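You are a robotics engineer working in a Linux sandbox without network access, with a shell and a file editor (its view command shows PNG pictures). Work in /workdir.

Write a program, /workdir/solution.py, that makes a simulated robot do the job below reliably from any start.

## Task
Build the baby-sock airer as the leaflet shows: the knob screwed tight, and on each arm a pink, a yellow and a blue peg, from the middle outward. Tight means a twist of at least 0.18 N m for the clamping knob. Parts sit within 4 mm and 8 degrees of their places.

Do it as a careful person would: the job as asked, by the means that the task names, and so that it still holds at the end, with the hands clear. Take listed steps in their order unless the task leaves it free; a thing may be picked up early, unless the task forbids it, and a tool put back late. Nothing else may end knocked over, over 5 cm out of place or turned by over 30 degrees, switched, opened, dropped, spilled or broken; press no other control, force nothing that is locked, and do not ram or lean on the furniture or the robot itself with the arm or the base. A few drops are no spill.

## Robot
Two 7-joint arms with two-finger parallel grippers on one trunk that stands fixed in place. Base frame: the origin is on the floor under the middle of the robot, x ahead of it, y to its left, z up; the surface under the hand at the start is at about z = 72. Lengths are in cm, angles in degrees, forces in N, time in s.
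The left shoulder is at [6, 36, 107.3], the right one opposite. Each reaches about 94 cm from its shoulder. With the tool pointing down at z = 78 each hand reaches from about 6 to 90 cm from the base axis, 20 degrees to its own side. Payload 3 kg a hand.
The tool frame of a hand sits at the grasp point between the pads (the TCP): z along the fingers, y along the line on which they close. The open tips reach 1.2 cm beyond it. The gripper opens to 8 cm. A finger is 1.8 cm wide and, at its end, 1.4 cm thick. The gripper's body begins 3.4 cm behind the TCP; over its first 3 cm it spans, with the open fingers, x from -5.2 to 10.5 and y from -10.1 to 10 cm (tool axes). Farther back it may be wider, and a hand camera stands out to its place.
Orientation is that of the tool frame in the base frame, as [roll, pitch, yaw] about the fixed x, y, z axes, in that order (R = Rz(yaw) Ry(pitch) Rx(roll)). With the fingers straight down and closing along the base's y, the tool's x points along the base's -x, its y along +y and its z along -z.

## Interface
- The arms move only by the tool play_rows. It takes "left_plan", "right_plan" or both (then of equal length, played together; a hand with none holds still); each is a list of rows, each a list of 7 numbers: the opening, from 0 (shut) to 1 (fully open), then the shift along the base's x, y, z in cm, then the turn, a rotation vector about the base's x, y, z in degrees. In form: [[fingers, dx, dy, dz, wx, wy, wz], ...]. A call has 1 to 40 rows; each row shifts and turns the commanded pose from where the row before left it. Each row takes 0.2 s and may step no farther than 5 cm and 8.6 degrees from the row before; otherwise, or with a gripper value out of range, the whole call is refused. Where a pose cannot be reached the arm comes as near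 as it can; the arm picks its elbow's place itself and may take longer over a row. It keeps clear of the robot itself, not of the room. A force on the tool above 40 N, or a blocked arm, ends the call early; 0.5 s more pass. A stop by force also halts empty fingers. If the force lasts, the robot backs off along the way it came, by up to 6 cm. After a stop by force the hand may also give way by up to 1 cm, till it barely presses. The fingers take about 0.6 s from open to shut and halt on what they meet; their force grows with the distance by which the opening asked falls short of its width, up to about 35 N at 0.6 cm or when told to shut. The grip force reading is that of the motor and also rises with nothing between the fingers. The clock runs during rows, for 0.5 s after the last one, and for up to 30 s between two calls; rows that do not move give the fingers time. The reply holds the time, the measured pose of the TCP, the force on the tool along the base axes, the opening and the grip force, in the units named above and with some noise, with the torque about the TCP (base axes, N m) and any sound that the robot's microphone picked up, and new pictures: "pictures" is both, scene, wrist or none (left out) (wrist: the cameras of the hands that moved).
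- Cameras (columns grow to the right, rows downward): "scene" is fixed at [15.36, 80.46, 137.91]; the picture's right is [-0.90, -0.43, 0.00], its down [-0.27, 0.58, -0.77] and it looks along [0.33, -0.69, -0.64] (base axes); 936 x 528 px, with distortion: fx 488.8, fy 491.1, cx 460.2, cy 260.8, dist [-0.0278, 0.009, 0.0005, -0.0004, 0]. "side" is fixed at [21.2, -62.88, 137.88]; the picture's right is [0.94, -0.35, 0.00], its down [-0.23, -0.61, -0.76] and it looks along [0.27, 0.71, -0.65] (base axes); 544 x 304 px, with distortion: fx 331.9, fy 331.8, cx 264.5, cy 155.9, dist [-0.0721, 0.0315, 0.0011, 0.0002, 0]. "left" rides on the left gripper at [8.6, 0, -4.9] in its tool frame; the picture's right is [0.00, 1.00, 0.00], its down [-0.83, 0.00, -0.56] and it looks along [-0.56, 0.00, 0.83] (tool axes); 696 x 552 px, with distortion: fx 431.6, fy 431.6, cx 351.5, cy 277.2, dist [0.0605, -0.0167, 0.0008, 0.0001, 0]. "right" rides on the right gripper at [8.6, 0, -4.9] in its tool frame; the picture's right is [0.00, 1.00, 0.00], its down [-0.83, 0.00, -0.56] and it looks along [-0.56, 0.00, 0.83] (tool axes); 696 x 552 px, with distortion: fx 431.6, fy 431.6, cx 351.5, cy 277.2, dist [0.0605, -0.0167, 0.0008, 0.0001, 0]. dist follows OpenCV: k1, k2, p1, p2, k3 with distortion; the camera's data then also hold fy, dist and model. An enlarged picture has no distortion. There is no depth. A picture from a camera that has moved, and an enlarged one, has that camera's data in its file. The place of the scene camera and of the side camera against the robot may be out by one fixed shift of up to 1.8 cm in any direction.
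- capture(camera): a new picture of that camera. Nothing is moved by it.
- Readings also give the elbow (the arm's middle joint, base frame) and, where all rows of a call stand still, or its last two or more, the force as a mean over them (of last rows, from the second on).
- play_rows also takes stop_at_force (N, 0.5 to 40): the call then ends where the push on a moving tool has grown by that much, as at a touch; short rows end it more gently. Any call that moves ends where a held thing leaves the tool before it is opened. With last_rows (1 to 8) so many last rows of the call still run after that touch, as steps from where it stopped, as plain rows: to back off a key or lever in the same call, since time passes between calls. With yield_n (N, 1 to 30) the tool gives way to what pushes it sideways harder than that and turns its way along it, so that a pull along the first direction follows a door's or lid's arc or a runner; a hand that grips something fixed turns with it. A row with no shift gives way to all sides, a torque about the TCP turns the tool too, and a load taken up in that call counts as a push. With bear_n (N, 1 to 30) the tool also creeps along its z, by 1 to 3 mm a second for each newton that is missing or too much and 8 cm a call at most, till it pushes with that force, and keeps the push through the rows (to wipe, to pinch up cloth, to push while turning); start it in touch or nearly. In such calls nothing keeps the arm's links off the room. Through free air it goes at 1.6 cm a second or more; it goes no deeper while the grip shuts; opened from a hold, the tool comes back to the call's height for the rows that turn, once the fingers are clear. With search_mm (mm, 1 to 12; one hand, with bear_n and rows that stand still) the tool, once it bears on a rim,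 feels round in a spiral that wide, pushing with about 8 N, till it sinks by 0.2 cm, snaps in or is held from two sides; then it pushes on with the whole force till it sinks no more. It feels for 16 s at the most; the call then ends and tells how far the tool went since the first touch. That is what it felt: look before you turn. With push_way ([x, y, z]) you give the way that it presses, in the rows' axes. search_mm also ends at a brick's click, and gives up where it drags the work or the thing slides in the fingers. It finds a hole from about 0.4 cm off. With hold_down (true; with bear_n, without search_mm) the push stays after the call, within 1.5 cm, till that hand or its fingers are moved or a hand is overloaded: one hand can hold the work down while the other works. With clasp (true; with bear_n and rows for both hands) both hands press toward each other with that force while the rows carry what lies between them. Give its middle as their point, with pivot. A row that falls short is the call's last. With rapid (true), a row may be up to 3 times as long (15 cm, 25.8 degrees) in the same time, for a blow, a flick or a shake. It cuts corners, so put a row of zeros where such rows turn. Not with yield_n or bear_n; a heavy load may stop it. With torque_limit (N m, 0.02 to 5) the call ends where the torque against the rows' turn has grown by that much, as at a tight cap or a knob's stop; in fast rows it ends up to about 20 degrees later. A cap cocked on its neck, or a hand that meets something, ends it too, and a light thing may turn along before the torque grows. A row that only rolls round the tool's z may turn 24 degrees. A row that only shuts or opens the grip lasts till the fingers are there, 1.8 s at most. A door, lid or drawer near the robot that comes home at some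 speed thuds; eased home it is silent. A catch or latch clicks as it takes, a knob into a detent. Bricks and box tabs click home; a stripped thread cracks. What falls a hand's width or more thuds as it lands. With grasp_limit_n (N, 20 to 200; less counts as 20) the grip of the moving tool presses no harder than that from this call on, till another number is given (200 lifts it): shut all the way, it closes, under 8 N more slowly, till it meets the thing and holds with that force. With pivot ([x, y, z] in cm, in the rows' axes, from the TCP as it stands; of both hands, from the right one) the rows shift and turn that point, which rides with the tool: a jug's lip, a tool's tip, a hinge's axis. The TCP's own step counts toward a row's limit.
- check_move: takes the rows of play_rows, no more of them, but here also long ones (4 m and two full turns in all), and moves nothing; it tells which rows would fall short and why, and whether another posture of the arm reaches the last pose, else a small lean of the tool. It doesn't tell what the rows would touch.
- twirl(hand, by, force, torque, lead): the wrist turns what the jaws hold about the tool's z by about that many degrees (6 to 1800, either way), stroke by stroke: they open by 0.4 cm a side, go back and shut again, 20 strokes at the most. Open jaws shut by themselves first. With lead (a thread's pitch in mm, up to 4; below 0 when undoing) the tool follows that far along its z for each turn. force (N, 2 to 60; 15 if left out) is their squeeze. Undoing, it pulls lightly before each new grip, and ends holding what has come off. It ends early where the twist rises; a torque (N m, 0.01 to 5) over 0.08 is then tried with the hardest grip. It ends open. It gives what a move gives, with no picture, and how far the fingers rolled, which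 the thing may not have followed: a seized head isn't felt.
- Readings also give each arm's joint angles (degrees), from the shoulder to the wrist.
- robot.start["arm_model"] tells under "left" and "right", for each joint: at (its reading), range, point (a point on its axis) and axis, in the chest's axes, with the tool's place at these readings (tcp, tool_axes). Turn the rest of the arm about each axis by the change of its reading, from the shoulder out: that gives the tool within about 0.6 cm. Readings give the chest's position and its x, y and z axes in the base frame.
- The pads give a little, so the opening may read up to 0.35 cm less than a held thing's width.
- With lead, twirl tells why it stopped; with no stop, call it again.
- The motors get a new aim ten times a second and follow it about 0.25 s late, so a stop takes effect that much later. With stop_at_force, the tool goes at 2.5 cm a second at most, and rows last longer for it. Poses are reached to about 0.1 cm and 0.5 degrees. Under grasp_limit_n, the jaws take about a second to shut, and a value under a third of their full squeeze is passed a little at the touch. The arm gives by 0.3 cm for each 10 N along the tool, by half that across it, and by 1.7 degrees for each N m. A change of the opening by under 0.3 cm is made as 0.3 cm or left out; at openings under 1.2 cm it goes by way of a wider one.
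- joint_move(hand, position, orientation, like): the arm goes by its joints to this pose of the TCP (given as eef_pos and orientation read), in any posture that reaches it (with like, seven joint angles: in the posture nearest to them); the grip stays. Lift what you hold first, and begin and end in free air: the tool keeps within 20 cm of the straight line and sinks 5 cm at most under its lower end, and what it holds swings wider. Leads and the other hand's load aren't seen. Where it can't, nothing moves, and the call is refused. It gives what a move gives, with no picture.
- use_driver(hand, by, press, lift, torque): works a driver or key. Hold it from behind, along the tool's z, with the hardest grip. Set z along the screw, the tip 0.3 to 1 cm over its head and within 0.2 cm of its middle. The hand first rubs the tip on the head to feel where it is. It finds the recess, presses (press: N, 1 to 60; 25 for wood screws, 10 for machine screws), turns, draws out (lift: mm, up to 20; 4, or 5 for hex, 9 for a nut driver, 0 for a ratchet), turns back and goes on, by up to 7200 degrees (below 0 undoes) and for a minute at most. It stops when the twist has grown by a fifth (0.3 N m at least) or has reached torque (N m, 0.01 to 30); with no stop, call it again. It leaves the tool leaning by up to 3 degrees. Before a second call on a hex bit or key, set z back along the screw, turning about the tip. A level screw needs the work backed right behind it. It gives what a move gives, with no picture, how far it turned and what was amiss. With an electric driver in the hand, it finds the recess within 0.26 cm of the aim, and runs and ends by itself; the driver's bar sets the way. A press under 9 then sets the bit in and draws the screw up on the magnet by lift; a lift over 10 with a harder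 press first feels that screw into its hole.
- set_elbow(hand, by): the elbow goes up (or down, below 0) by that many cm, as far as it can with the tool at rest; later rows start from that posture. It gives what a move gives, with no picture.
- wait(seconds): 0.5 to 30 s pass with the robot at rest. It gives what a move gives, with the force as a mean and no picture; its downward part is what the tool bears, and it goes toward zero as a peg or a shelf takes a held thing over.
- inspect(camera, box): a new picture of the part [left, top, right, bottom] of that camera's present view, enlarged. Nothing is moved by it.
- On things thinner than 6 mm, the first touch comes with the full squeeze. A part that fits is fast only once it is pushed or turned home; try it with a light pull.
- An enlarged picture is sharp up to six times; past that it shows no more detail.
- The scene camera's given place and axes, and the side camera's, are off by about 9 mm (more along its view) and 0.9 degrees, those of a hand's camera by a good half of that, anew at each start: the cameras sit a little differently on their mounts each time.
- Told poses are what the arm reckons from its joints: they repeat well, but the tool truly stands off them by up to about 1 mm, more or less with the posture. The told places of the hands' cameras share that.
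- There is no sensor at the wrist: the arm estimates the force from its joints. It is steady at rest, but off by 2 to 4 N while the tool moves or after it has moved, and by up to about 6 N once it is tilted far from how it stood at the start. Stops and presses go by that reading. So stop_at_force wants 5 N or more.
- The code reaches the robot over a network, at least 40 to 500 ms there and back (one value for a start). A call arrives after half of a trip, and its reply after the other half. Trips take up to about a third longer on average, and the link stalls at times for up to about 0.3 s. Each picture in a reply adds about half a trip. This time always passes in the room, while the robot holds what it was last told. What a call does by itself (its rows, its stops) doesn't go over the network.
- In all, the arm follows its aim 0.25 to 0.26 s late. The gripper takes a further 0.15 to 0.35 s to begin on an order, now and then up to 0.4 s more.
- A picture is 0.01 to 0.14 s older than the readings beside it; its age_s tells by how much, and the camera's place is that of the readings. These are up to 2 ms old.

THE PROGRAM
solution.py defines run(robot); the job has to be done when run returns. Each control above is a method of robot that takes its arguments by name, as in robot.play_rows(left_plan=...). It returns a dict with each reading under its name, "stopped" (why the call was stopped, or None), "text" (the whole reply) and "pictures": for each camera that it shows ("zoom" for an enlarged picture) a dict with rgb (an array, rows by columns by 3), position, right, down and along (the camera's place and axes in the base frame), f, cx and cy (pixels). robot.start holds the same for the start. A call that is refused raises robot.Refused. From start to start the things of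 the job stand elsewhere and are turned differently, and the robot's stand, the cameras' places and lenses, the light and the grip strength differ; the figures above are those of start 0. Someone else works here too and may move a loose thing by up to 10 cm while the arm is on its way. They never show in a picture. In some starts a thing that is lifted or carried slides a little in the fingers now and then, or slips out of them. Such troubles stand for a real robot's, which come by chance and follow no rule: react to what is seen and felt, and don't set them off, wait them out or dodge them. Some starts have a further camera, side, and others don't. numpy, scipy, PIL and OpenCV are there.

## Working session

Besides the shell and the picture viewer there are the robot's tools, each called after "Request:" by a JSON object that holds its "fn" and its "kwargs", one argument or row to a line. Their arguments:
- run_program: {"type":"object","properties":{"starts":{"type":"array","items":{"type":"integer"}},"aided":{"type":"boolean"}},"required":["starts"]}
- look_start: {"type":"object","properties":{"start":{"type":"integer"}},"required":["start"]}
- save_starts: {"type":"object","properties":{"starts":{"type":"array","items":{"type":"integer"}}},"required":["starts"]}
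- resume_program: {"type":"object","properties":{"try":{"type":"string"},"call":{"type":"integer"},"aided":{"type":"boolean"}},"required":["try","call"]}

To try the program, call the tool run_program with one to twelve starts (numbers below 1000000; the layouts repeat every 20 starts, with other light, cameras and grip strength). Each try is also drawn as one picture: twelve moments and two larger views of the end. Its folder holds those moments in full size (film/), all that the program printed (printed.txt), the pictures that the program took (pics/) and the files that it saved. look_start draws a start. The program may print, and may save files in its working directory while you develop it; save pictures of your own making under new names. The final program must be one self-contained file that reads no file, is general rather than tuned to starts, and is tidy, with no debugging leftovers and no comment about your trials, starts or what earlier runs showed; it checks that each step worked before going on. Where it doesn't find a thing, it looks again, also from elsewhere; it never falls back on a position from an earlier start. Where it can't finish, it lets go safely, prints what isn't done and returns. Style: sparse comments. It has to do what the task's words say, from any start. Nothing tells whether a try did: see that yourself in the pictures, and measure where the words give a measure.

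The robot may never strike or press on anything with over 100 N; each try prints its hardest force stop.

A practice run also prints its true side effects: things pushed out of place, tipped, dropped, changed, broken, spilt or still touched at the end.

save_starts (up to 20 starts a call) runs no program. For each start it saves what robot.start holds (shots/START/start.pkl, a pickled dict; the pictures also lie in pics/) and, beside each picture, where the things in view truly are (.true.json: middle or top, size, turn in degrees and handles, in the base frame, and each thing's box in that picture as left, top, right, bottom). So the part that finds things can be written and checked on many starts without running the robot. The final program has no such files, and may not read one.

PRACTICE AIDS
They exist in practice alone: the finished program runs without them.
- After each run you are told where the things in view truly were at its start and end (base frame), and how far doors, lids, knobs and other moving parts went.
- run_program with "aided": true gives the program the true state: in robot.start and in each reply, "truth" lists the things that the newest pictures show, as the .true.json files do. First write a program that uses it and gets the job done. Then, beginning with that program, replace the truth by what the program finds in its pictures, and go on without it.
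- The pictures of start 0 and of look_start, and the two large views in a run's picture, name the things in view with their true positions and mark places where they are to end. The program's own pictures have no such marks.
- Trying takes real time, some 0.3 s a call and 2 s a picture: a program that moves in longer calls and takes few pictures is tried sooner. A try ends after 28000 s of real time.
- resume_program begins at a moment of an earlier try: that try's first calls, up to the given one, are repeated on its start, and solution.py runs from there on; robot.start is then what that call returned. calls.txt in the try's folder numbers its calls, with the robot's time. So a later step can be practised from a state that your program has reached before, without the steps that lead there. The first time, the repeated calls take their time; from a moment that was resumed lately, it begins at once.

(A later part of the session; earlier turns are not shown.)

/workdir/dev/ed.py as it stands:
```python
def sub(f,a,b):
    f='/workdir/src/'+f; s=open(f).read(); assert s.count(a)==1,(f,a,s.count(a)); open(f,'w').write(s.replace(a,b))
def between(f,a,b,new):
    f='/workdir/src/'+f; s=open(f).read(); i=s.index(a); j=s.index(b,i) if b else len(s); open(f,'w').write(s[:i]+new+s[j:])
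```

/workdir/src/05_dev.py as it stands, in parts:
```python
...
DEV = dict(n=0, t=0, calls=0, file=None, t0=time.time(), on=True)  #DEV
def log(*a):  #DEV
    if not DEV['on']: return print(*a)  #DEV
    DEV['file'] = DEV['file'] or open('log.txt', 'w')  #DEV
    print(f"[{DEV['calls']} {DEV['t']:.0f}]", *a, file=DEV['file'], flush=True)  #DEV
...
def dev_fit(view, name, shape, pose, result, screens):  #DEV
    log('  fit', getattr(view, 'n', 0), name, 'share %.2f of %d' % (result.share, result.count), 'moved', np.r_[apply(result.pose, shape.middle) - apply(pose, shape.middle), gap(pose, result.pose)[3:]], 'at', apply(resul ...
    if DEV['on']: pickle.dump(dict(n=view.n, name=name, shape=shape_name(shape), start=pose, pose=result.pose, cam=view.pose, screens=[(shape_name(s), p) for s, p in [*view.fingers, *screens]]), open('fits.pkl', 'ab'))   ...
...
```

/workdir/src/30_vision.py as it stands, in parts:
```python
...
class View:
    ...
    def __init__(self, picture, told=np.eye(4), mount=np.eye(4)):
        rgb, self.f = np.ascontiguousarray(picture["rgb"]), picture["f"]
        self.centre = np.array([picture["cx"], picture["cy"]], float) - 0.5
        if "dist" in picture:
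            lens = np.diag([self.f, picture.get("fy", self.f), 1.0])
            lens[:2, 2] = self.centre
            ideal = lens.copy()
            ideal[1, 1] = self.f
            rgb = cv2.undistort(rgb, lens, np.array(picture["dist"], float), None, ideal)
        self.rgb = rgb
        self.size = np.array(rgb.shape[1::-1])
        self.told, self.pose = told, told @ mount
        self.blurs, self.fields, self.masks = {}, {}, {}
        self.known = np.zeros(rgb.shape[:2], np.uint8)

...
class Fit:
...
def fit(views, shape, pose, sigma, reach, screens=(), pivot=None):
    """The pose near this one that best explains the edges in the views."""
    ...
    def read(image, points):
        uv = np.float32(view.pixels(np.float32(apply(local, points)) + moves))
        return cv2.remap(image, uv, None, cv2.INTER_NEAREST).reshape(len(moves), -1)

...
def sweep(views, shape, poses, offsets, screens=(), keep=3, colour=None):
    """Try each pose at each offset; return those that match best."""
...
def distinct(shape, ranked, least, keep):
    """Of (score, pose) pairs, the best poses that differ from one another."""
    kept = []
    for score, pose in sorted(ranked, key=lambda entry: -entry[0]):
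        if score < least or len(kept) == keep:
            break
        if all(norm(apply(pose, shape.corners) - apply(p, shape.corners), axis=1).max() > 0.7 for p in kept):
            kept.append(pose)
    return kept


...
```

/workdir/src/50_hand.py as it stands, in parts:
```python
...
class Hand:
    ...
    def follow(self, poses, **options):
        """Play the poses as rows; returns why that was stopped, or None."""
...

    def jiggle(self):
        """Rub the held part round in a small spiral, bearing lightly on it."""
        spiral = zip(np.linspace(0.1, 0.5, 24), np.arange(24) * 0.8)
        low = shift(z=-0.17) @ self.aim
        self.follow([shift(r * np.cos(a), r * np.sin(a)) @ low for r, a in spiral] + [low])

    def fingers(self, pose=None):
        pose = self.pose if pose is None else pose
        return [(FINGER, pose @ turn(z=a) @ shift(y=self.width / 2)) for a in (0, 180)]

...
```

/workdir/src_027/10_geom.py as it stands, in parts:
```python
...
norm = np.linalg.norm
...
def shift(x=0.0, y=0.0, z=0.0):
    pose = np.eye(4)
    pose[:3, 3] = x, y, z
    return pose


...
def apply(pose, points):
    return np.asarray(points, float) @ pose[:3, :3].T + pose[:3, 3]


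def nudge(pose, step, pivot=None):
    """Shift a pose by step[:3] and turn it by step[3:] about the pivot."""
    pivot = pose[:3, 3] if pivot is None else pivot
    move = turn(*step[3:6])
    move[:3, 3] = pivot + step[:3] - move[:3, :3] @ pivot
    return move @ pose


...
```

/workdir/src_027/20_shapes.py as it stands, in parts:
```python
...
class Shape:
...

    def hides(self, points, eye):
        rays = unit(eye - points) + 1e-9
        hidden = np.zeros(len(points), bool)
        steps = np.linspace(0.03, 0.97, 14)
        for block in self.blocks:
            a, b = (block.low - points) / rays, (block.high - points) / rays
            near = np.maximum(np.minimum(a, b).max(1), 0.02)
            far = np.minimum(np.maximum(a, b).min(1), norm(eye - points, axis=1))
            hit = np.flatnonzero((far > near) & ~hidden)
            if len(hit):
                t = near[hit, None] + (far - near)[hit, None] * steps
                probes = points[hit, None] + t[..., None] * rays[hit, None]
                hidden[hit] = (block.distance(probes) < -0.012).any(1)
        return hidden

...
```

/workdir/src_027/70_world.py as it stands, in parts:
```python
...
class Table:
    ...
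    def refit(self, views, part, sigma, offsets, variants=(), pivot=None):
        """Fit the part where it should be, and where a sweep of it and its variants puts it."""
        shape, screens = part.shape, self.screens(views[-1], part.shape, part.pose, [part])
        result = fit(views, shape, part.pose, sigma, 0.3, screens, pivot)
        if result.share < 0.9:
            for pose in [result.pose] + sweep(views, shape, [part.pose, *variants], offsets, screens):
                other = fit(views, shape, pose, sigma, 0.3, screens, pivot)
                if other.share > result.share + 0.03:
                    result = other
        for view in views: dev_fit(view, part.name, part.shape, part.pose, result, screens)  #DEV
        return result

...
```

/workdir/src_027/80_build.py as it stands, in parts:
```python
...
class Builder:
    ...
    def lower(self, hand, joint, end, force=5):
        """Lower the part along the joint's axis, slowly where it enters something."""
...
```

View /tmp/m.png

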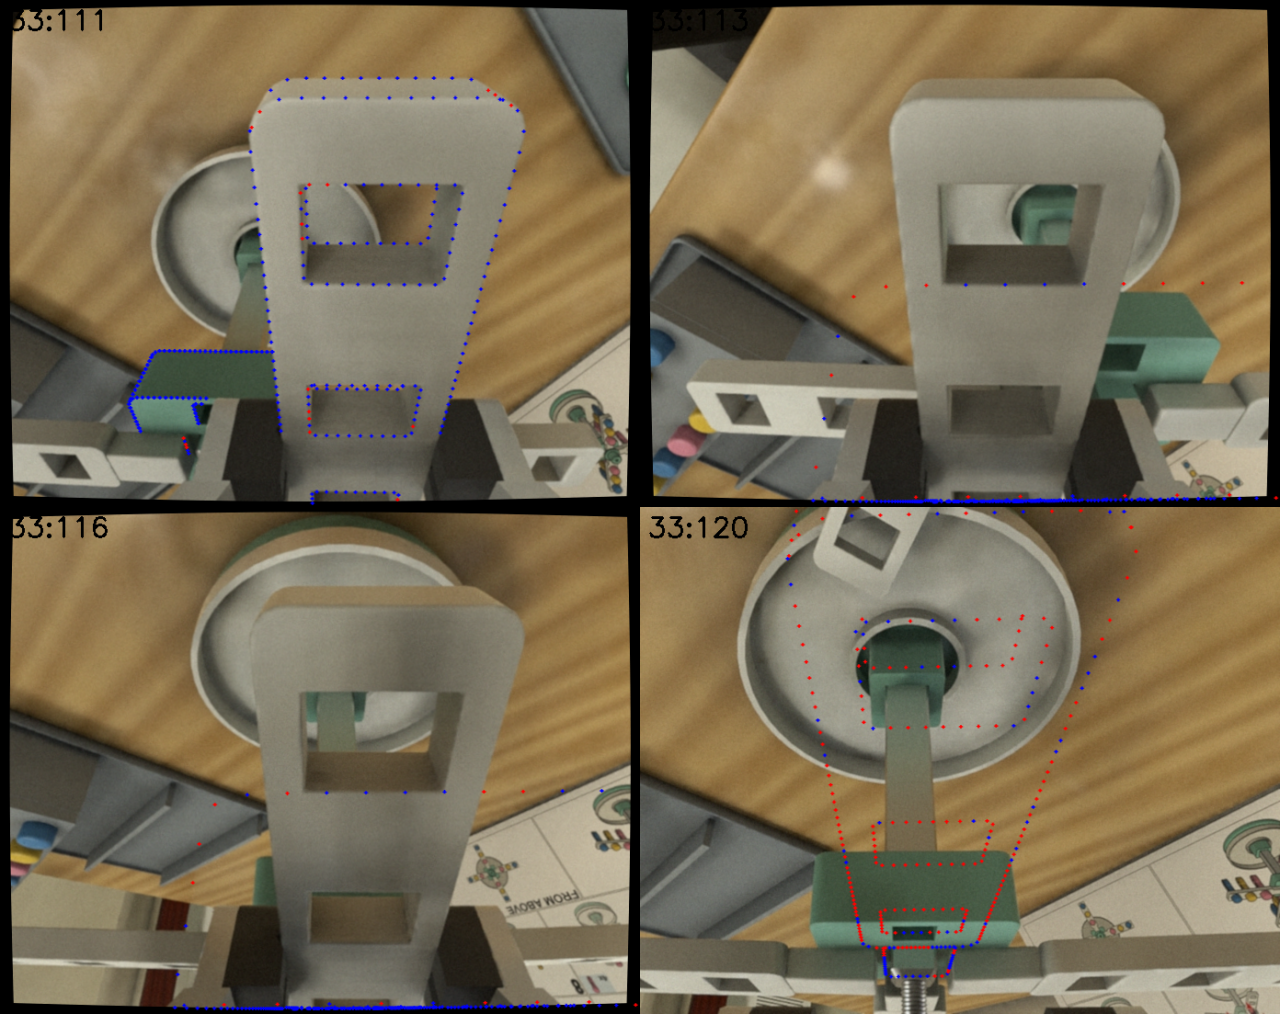

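```bash
cd /workdir && cat > /tmp/e.py <<'E'
exec(open('/workdir/dev/ed.py').read())
sub('30_vision.py','''            rgb = cv2.undistort(rgb, lens, np.array(picture["dist"], float), None, ideal)
''','''            maps = cv2.initUndistortRectifyMap(lens, np.array(picture["dist"], float), None, ideal,
                                               rgb.shape[1::-1], cv2.CV_32FC1)
            rgb = cv2.remap(rgb, *maps, cv2.INTER_LINEAR, borderMode=cv2.BORDER_REPLICATE)
''')
between('70_world.py','''        result = fit(views, shape, part.pose, sigma, 0.3, screens, pivot)
        if result.share < 0.9:''','''        for view in views: dev_fit(view, part.name''','''        result = near = fit(views, shape, part.pose, sigma, 0.3, screens, pivot)
        if near.share < 0.9:
            for pose in [near.pose] + sweep(views, shape, [part.pose, *variants], offsets, screens):
                other = fit(views, shape, pose, sigma, 0.3, screens, pivot)
                apart = min(2, shape.apart(other.pose, near.pose))
                if other.share > max(result.share + 0.03, near.share + 0.08 * apart):
                    result = other
''')
sub('20_shapes.py','''    def hides(self, points, eye):
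        rays =''','''    def apart(self, pose, other):
        return norm(apply(pose, self.corners) - apply(other, self.corners), axis=1).max()

    def hides(self, points, eye):
        rays =''')
sub('30_vision.py','''all(norm(apply(pose, shape.corners) - apply(p, shape.corners), axis=1).max() > 0.7 for p in kept)''','''all(shape.apart(pose, other) > 0.7 for other in kept)''')
E
python3 /tmp/e.py; awk -F'[][ ]+' '$2>=234 && $2<=270' runs/027_start23/log.txt | cut -c1-150 | sed 's/ q \[[^]]*\]//'; echo; awk -F'[][ ]+' '$2>=260 && $2<=308' runs/027_start64/log.txt | cut -c1-150 | sed 's/ q \[[^]]*\]//' | grep -v "play_"
```

```text
[234 602]     . play_ r 9 [ 39.91 -15.19  80.22] F [ 0.7 -0.8  1. ] w 3.5  
[234 602]   grasp miss [-0.03 -0.03  0.02 -0.19 -0.2  -0.25]
[235 604]     . play_ r 1 [ 39.9  -15.19  80.21] F [ 0.8 -0.8  1. ] w 2.01  
[236 606]     . play_ r 7 [ 39.87 -15.2   87.64] F [ 1.4  1.2 -1.9] w 2.01  
[237 610]     . play_ r 14 [58.63  5.17 96.96] F [1.5 0.5 0.7] w 2.01  
[238 610]   fit 238 yellow peg share 0.89 of 166 moved [-0.03  0.02  0.05  0.08  0.25 -1.26] at [58.62  5.09 93.28]
[238 610]   fit 238 arm share 0.95 of 187 moved [-0.01 -0.04  0.03 -0.05  0.23  0.01] at [57.33  5.59 87.47]
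[239 611]     . play_ r 1 [58.62  5.17 96.75] F [ 2.9 -1.3  1.6] w 2.01  
[239 611]   line up [ 0.09 -0.05  6.35]
[240 612]     . play_ r 1 [58.72  5.05 96.67] F [ 1.7 -1.1  1. ] w 2.01  
[240 612]   line up [-0.1  -0.02  6.27]
[241 613]     . play_ r 1 [58.73  5.09 96.47] F [2.5 0.2 0.1] w 2.01  
[241 613]   line up [-0.04 -0.02  6.07]
[242 617]     . play_ r 20 [58.66  5.07 91.49] F [1.3 0.5 1.3] w 2.01 stopped in row 18 (right hand): the force
[242 617]   lower [0.02 0.04 1.09] [1.3 0.5 1.3]
[242 617] JIGGLE 0
[243 623]     . play_ r 25 [58.68  5.03 91.46] F [ 2.4 -1.3  1. ] w 2.01  
[244 624]     . play_ r 5 [58.69  5.09 91.47] F [ 1.4 -1.2  0.2] w 2.01 stopped in row 4 (right hand): the forc
[244 624]   lower [ 0.02 -0.04  1.07] [ 1.4 -1.2  0.2]
[244 624] JIGGLE 1
[245 630]     . play_ r 25 [58.7   5.05 91.45] F [4.2 1.  3.6] w 2.01  
[246 632]     . play_ r 5 [58.7   5.12 91.46] F [4.3 0.5 1.8] w 2.01 stopped in row 4 (right hand): the force o
[246 632]   lower [-0.07 -0.04  1.06] [4.3 0.5 1.8]
[246 632] JIGGLE 2
[247 637]     . play_ r 25 [58.62  5.09 91.49] F [ 4.7 -1.7  4.1] w 2.01  
[248 639]     . play_ r 5 [58.66  5.16 91.49] F [3.4 0.1 3.1] w 2.01 stopped in row 3 (right hand): the force o
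[248 639]   lower [-0.   -0.09  1.09] [3.4 0.1 3.1]
[248 639] JIGGLE 3
[249 644]     . play_ r 25 [58.69  5.13 91.47] F [ 4.6 -1.1  3.7] w 2.01  
[250 646]     . play_ r 1 [58.64  5.18 91.5 ] F [ 2.3 -0.6 -0.5] w 2.99  
[251 648]     . play_ r 4 [58.58  5.09 95.3 ] F [ 2.2  0.3 -2. ] w 2.99  
[252 648]   fit 252 arm share 0.96 of 154 moved [ 0.    0.06 -0.01 -0.12 -0.01  0.28] at [57.34  5.65 87.46]
[252 648]   fit 252 yellow peg share 1.00 of 85 moved [-0.12 -0.04  1.09 -0.19  1.52 -0.09] at [58.58  5.13 87.8 ]
[252 648]   seated [ 0.05  0.05  1.09  0.69 -1.37 -0.09] 1.0
[252 648] SETBACK the yellow peg is not in its place
[252 648] choose yellow peg right 0.09 lean 1 0 yaw -180 site [ 0.   -0.    1.52] spare 1.3 short 0
[253 649]     . play_ r 2 [58.59  5.21 95.51] F [ 1.  -0.9 -0.7] w 3.5  
[254 649]   fit 254 yellow peg share 0.99 of 85 moved [ 0.   -0.   -0.02 -0.   -0.   -0.  ] at [58.58  5.12 87.78]
[255 652]     . play_ r 10 [58.46  5.11 91.52] F [ 2.9 -1.1  0.5] w 3.5  
[255 652]   grasp miss [ 0.22  0.02  0.02  0.16 -0.48 -0.04]
[256 654]     . play_ r 1 [58.48  5.12 91.54] F [ 3.1 -1.1  0.7] w 2.01  
[257 656]     . play_ r 7 [58.52  5.09 99.08] F [ 2.2 -0.7 -1.9] w 2.01  
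[258 657]     . play_ r 3 [58.36  5.24 97.01] F [1.5 0.4 0.4] w 2.01  
[259 657]   fit 259 yellow peg share 0.93 of 169 moved [ 0.01 -0.    0.05 -0.38 -1.12 -0.69] at [58.51  5.06 93.3 ]
[259 657]   fit 259 arm share 0.96 of 175 moved [-0.04 -0.14 -0.01 -0.16 -0.02 -1.  ] at [57.3   5.51 87.46]
[260 659]     . play_ r 1 [58.58  5.16 96.83] F [ 1.   0.3 -1.4] w 2.01  
[260 659]   line up [-0.   -0.11  6.42]
[261 660]     . play_ r 1 [58.53  5.03 96.55] F [2.2 1.2 0.3] w 2.01  
[261 660]   line up [0.   0.02 6.14]
[262 664]     . play_ r 20 [58.67  5.06 91.43] F [ 1.5 -1.3  1.2] w 2.01 stopped in row 19 (right hand): the fo
[262 664]   lower [-0.11 -0.06  1.02] [ 1.5 -1.3  1.2]
[262 664] JIGGLE 0
[263 670]     . play_ r 25 [58.51  5.05 91.28] F [ 1.3 -0.1 -0.6] w 2.01  
[264 671]     . play_ r 4 [58.53  5.08 90.41] F [ 0.7 -1.1  0.2] w 2.01  
[264 671]   lower [ 0.03 -0.03 -0.  ] [ 0.7 -1.1  0.2]
[265 673]     . play_ r 1 [58.53  5.09 90.4 ] F [ 1.5 -0.3  0.1] w 3.03  
[266 674]     . play_ r 4 [58.58  5.04 94.39] F [ 1.3 -0.6 -1.8] w 3.03  
[267 674]   fit 267 arm share 0.99 of 149 moved [-0.   -0.    0.02  0.05  0.09 -0.06] at [57.3   5.51 87.47]
[267 674]   fit 267 yellow peg share 1.00 of 74 moved [-0.06 -0.01 -0.01  0.06  0.09 -0.03] at [58.6   4.99 86.7 ]
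[267 674]   seated [ 0.04  0.03 -0.01 -0.03 -0.1  -0.03] 1.0
[267 674] ===== yellow peg
[267 674] choose yellow peg right 1.26 lean 0 0 yaw 180 site [0.   0.   1.52] spare 1.3 short 0
[268 678]     . play_ r 13 [ 33.95 -15.26  84.22] F [ 1.8 -0.3  1.2] w 3.5  
[269 678]   fit 269 yellow peg share 1.00 of 54 moved [ 0.11 -0.02  0.06 -0.   -0.    0.  ] at [ 34.28 -15.28  76.47]
[270 681]     . play_ r 9 [ 34.07 -15.24  80.27] F [ 1.5 -1.5  1.2] w 3.5  
[270 681]   grasp miss [ 0.21 -0.04 -0.03 -0.1  -0.1  -0.25]

[260 942]   line up [0.06 0.16 6.36]
[261 943]   line up [-0.01 -0.02  6.26]
[262 947]   lower [-0.18  0.02  0.93] [1.7 0.4 0.5]
[262 947] JIGGLE 0
[264 954]   lower [-0.11 -0.03  0.97] [ 0.1 -1.7  2.1]
[264 954] JIGGLE 1
[266 961]   lower [-0.08 -0.04  0.98] [ 2.2 -2.1  1.8]
[266 961] JIGGLE 2
[268 968]   lower [-0.04 -0.03  0.98] [ 2.3 -0.2  1.1]
[268 968] JIGGLE 3
[272 978]   fit 272 arm share 0.94 of 141 moved [ 0.02  0.03  0.03 -0.09  0.2   0.07] at [66.65  5.56 87.44]
[272 978]   fit 272 yellow peg share 0.98 of 85 moved [-0.08  0.06  1.09  0.35  1.44  0.2 ] at [68.01  5.6  87.77]
[272 978]   seated [ 0.03 -0.04  1.09 -0.33 -1.44  0.21] 0.98
[272 978] SETBACK the yellow peg is not in its place
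[272 978] choose yellow peg right 0.4 lean 1 0 yaw 180 site [0.   0.   1.52] spare 1.3 short 0
[274 980]   fit 274 yellow peg share 0.96 of 85 moved [-0.02 -0.   -0.05  0.   -0.    0.  ] at [68.    5.6  87.72]
[275 983]   grasp miss [ 0.1  -0.02  0.08  0.08 -0.13 -0.15]
[279 988]   fit 279 yellow peg share 0.93 of 166 moved [ 0.04 -0.06  0.05 -1.07 -1.2  -0.12] at [68.02  5.57 93.17]
[279 988]   fit 279 arm share 0.91 of 151 moved [-0.02  0.06 -0.03  0.07 -0.2   0.65] at [66.63  5.62 87.41]
[280 990]   line up [0.03 0.03 6.46]
[281 994]   lower [-0.09 -0.01  1.02] [ 1.9 -0.7  2.2]
[281 994] JIGGLE 0
[283 1001]   lower [0.02 0.   1.04] [2.5 0.1 0.4]
[283 1001] JIGGLE 1
[285 1008]   lower [-0.09 -0.01  1.  ] [2.5 0.7 2.6]
[285 1008] JIGGLE 2
[287 1016]   lower [-0.14 -0.02  0.98] [ 1.6 -0.2  0.1]
[287 1016] JIGGLE 3
[291 1025]   fit 291 arm share 0.95 of 140 moved [-0.    0.    0.04  0.04  0.36 -0.24] at [66.63  5.63 87.45]
[291 1025]   fit 291 yellow peg share 0.98 of 85 moved [-0.05  0.06  1.1   0.34  0.83  0.15] at [68.02  5.68 87.79]
[291 1025]   seated [ 0.02 -0.04  1.1  -0.34 -0.83  0.15] 0.98
[291 1025] SETBACK the yellow peg is not in its place
[291 1025] choose yellow peg right 1.13 lean 1 0 yaw 0 site [0.   0.   1.52] spare 1.3 short 0
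[293 1031]   fit 293 yellow peg share 0.97 of 66 moved [-0.1   0.01 -0.05  0.   -0.   -0.  ] at [67.92  5.68 87.74]
[294 1034]   grasp miss [ 0.11  0.06  0.17 -0.3   0.23  0.1 ]
[298 1039]   fit 298 yellow peg share 0.94 of 165 moved [ 0.   -0.02  0.02 -0.21 -0.41 -0.52] at [67.98  5.66 93.17]
[298 1039]   fit 298 arm share 0.94 of 132 moved [-0.11  0.01 -0.06  0.27 -0.33  0.04] at [66.51  5.64 87.39]
[299 1040]   line up [-0.05  0.12  6.35]
[300 1041]   line up [ 0.03 -0.01  6.24]
[301 1046]   lower [-0.06 -0.06  1.04] [ 1.8 -0.5  0.7]
[301 1046] JIGGLE 0
[303 1053]   lower [ 0.01 -0.    0.85] [-1.7 -0.6 -1.3]
[303 1053] JIGGLE 1
[305 1060]   lower [-0.05 -0.01  0.12] [-1.5 -0.6  0.6]
[308 1063]   fit 308 arm share 0.99 of 139 moved [ 0.    0.07  0.02  0.19 -0.35  0.57] at [66.52  5.71 87.41]
[308 1063]   fit 308 yellow peg share 1.00 of 53 moved [ 0.01  0.01  0.   -0.53  1.13 -0.04] at [67.99  5.74 86.67]
[308 1063]   seated [-0.06 -0.04  0.    0.52 -1.13 -0.04] 1.0
[308 1063] ===== yellow peg
[308 1063] choose yellow peg right 1.04 lean 0 0 yaw -180 site [0.   0.   1.52] spare 1.3 short 0
```

```bash
cd /workdir && diff -r src_027 src; grep -n "def sink" -A20 src/80_build.py; cat dev/dryall.sh; cat dev/dry.py | head -80
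```

```text
diff -r src_027/05_dev.py src/05_dev.py
14c14
<     pickle.dump(dict(pic={k: v for k, v in picture.items() if k != 'rgb'}, mount=hand.mount, width=hand.width, hand=hand.name, wood=hand.wood, n=view.n), open('views.pkl', 'ab'))  #DEV
---
>     pickle.dump(dict(pic={k: v for k, v in picture.items() if k != 'rgb'}, mount=hand.mount, told=view.told, width=hand.width, hand=hand.name, wood=hand.wood, n=view.n), open('views.pkl', 'ab'))  #DEV
diff -r src_027/20_shapes.py src/20_shapes.py
103a104,106
>     def apart(self, pose, other):
>         return norm(apply(pose, self.corners) - apply(other, self.corners), axis=1).max()
> 
diff -r src_027/30_vision.py src/30_vision.py
7c7
<     def __init__(self, picture, mount=np.eye(4)):
---
>     def __init__(self, picture, told=np.eye(4), mount=np.eye(4)):
15c15,17
<             rgb = cv2.undistort(rgb, lens, np.array(picture["dist"], float), None, ideal)
---
>             maps = cv2.initUndistortRectifyMap(lens, np.array(picture["dist"], float), None, ideal,
>                                                rgb.shape[1::-1], cv2.CV_32FC1)
>             rgb = cv2.remap(rgb, *maps, cv2.INTER_LINEAR, borderMode=cv2.BORDER_REPLICATE)
18,21c20
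<         axes = np.c_[picture["right"], picture["down"], picture["along"]]
<         self.told = shift(*picture["position"])
<         self.told[:3, :3] = Rotation.from_matrix(axes).as_matrix()
<         self.pose = self.told @ mount
---
>         self.told, self.pose = told, told @ mount
221c220
<         if all(norm(apply(pose, shape.corners) - apply(p, shape.corners), axis=1).max() > 0.7 for p in kept):
---
>         if all(shape.apart(pose, other) > 0.7 for other in kept):
diff -r src_027/50_hand.py src/50_hand.py
177,178c177
<         view = View(picture, self.mount)
<         self.pose = view.told @ inv(CAMERA)
---
>         view = View(picture, self.pose @ CAMERA, self.mount)
diff -r src_027/70_world.py src/70_world.py
59,61c59,61
<         result = fit(views, shape, part.pose, sigma, 0.3, screens, pivot)
<         if result.share < 0.9:
<             for pose in [result.pose] + sweep(views, shape, [part.pose, *variants], offsets, screens):
---
>         result = near = fit(views, shape, part.pose, sigma, 0.3, screens, pivot)
>         if near.share < 0.9:
>             for pose in [near.pose] + sweep(views, shape, [part.pose, *variants], offsets, screens):
63c63,64
<                 if other.share > result.share + 0.03:
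---
>                 apart = min(2, shape.apart(other.pose, near.pose))
>                 if other.share > max(result.share + 0.03, near.share + 0.08 * apart):
diff -r src_027/80_build.py src/80_build.py
564c564
<                 return False
---
>                 return height < rest + 0.45
550:    def sink(self, hand, joint):
551-        """Lower the held part until it is seated, or until its support guides it the rest of the way."""
552-        shape, force = hand.holds.shape, 5
553-        rest = THREAD if shape is KNOB else joint.short
554-        for _ in range(4):
555-            height = self.lower(hand, joint, rest + (0.05 if shape is PEG else -0.15), force)
556-            if height < rest + 0.25:
557-                break
558-            if shape is PEG and height < PEG_NECK + 0.4:
559-                log("JIGGLE", _)  #DEV
560-                hand.jiggle()
561-            elif force == 5:
562-                force = 7
563-            else:
564-                return height < rest + 0.45
565-        # A peg that still stands on its neck drops in once it is let go, or else is taken again.
566-        return True
567-
568-    def insert(self, hand, joint):
569-        part = hand.holds
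570-        for attempt in range(4):
cd /workdir; (python3 dev/dry.py 0 1 2 3 4 5 6 7 8 9 > /tmp/a.txt 2>&1 & python3 dev/dry.py 10 11 12 13 14 15 16 17 18 19 > /tmp/b.txt 2>&1; wait); cat /tmp/a.txt /tmp/b.txt
exec(open('/workdir/dev/lib.py').read())
def world(st):
    class R: start=pickle.load(open(f'/workdir/shots/{st%20}/start.pkl','rb'))
    b=Builder(R); t=b.table; T=truth(st)
    for n in ('foot','dish','mast','hub'):
        t.parts+=[Part(KINDS[n],p) for s,p in T if s is KINDS[n].shape]
    arms=[p for s,p in T if s is ARM]; pegs=np.array([p[:3,3] for s,p in T if s is PEG]); yaw=yaw_of(arms[0])
    loc=apply(turn(z=-yaw),pegs); al=apply(turn(z=-yaw),np.array([p[:3,3] for p in arms]))
    best=min(((sum(min(abs(y-c-s) for s in range(-10,11,4)) for y in loc[:,1])+sum(min(abs(y-c-s) for s in (-9,-3,3,9)) for y in al[:,1]),c) for c in loc[:,1].max()-np.arange(-10,11,4)))[1]
    rack=turn(z=yaw)@shift((loc[:,0].min()+loc[:,0].max())/2,best,72); t.rack=rack
    for y in (-9,-3,3,9): t.parts.append(Part(KINDS['arm'],turn(z=yaw)@shift(al[0,0],best+y,74.9)))
    for i,s in enumerate(RACK_SLOTS): t.parts.append(Part(KINDS[list(SLOTS)[i%3]+' peg'],rack@shift(*s,RACK_TOP)@turn(z=90)))
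    d,m,h=[t.named(n)[0].middle for n in ('dish','mast','hub')]
    t.parts.append(Part(KINDS['knob'],shift(*(t.named('mast')[0].pose@shift(0,18.4))[:2,3],72.5)))
    t.tray=t.named('mast')[0].pose@turn(z=90)@shift(8.8,8.57,-0.5)
    for h in b.hands: h.wood=np.zeros(3)
    b.busy=b.left; b.front=t.named('foot')[0].middle[0]+15
    return b
def fake(b):
    b.survey=lambda:0
    def take(o):
        h,p,g,w=o[1:5]; b.busy=h
        h.aim=h.pose=p.pose@g; h.joints=h.arm.inverse(h.pose)[0][0]; p.attach(h); h.holds=p; h.width=w; h.opening=0
    def insert(h,j):
        h.pose=h.aim=j.goal(3)@inv(h.holds.local); h.joints=h.arm.inverse(h.pose)[0][0]
    def release(h,j):
        p=h.holds; p.attach(j.support); p.local=j.seat; h.holds=None
    b.take=take; b.insert=insert; b.release=b.screw=release; b.make_way=b.park=b.find_airer=b.look_over=lambda *a:1
if __name__=='__main__':
  for st in map(int,sys.argv[1:]):
    b=world(st); out=[]; fake(b); T0=time.time()
    log=lambda *a: out.append(f'{a[1][:1]}{a[2][0].upper()}{a[3]:.0f}'+(f's{a[-1]}' if a[-1] else '')+('t' if a[-3]<1.3 else '')+(f'x{a[-5][0]:.0f}' if a[1]=='arm' and abs(a[-5][0]-5.35)>.6 else '')) if a[0]=='choose' else 0
    try: b.build()
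    except (Setback,Impasse) as e: out.append(str(e))
    print(st,round(time.time()-T0),' '.join(out),flush=True)
def plan_view(b,extra=(),out='/tmp/m.png'):
    im=np.full((620,1100,3),255,np.uint8); f=lambda p:(int(550-p[1]*7),int(640-p[0]*7))
    for s,p in b.table.solids():
        for q in apply(p,s.points): cv2.circle(im,f(q),1,(0,0,0) if q[2]<84 else (255,0,0),-1)
    for pts in extra:
        for q in pts: cv2.circle(im,f(q),1,(0,0,255),-1)
    cv2.imwrite(out,im)
```

```bash
cd /workdir && cat > /tmp/e.py <<'E'
exec(open('/workdir/dev/ed.py').read())
sub('80_build.py','''        for _ in range(4):
            height = self.lower(hand, joint, rest''','''        for twist in (0, 3, -3, 0):
            height = self.lower(hand, joint, rest''')
sub('80_build.py','''log("JIGGLE", _)  #DEV
                hand.jiggle()''','''log("JIGGLE", twist)  #DEV
                hand.jiggle(twist)''')
between('50_hand.py','    def jiggle(self):','    def fingers(self','''    def jiggle(self, twist):
        """Rub the held part round in a small spiral, turned by twist and bearing lightly on it."""
        spiral = zip(np.linspace(0.1, 0.5, 24), np.arange(24) * 0.8)
        low = nudge(self.aim, np.r_[0, 0, -0.17, 0, 0, twist], self.holds.middle)
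        self.follow([shift(r * np.cos(a), r * np.sin(a)) @ low for r, a in spiral] + [low])

''')
E
python3 /tmp/e.py && dev/make.sh && python3 dev/replay.py 027_start23 027_start33 012_start35 && cat dev/sum.py
```

```text
1965 solution.py
  detect tray 0.77 mast 0.74 [37.953 31.62  72.451]
  detect tray 0.77 mast 0.16 [55.091 49.222 72.451]
== 027_start23 29.1 s 71.95 []
  detect tray 0.67 mast 0.57 [32.681 44.81  72.468]
  detect tray 0.67 mast 0.17 [51.328 60.805 72.468]
== 027_start33 21.7 s 71.97 []
  detect tray 0.81 mast 0.77 [43.552 31.799 72.409]
  detect tray 0.81 mast 0.13 [59.916 50.123 72.409]
== 012_start35 22.0 s 71.91 []
import sys,glob,re
import numpy as np
for d in sorted(glob.glob(f'/workdir/runs/{sys.argv[1]}_start*'),key=lambda d:int(d.split('start')[1])):
    L=open(d+'/log.txt').read().splitlines(); print('##',d.split('/')[-1],L[-1][:12],'jiggles',sum('JIGGLE 0' in l for l in L),'+',sum('JIGGLE' in l and 'JIGGLE 0' not in l for l in L),'neck',sum(bool(re.search(r'lower \[.* 1\.[0-4]\d? *\] \[',l)) for l in L))
    for l in L:
        m=re.search(r'fit \d+ (.*) share ([\d.]+) of \d+ moved \[(.*?)\]',l)
        show=any(k in l for k in ('SETBACK','DROP','FOUND','] find','NOTE')) or ('twirl' in l and '-t' in sys.argv) or re.search(r'stopped in.*(limit|blocked|left the|leav)',l)
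        if m and 'detect' not in l and 'rack' not in l and 'identify' not in l and '-f' in sys.argv:
            v=np.array(m[3].split(),float); show=show or float(m[2])<0.62 or np.linalg.norm(v[:3])>1.3 or np.linalg.norm(v[3:])>6
        if show: print('  ',re.sub(r' +',' ',l)[:200])
```

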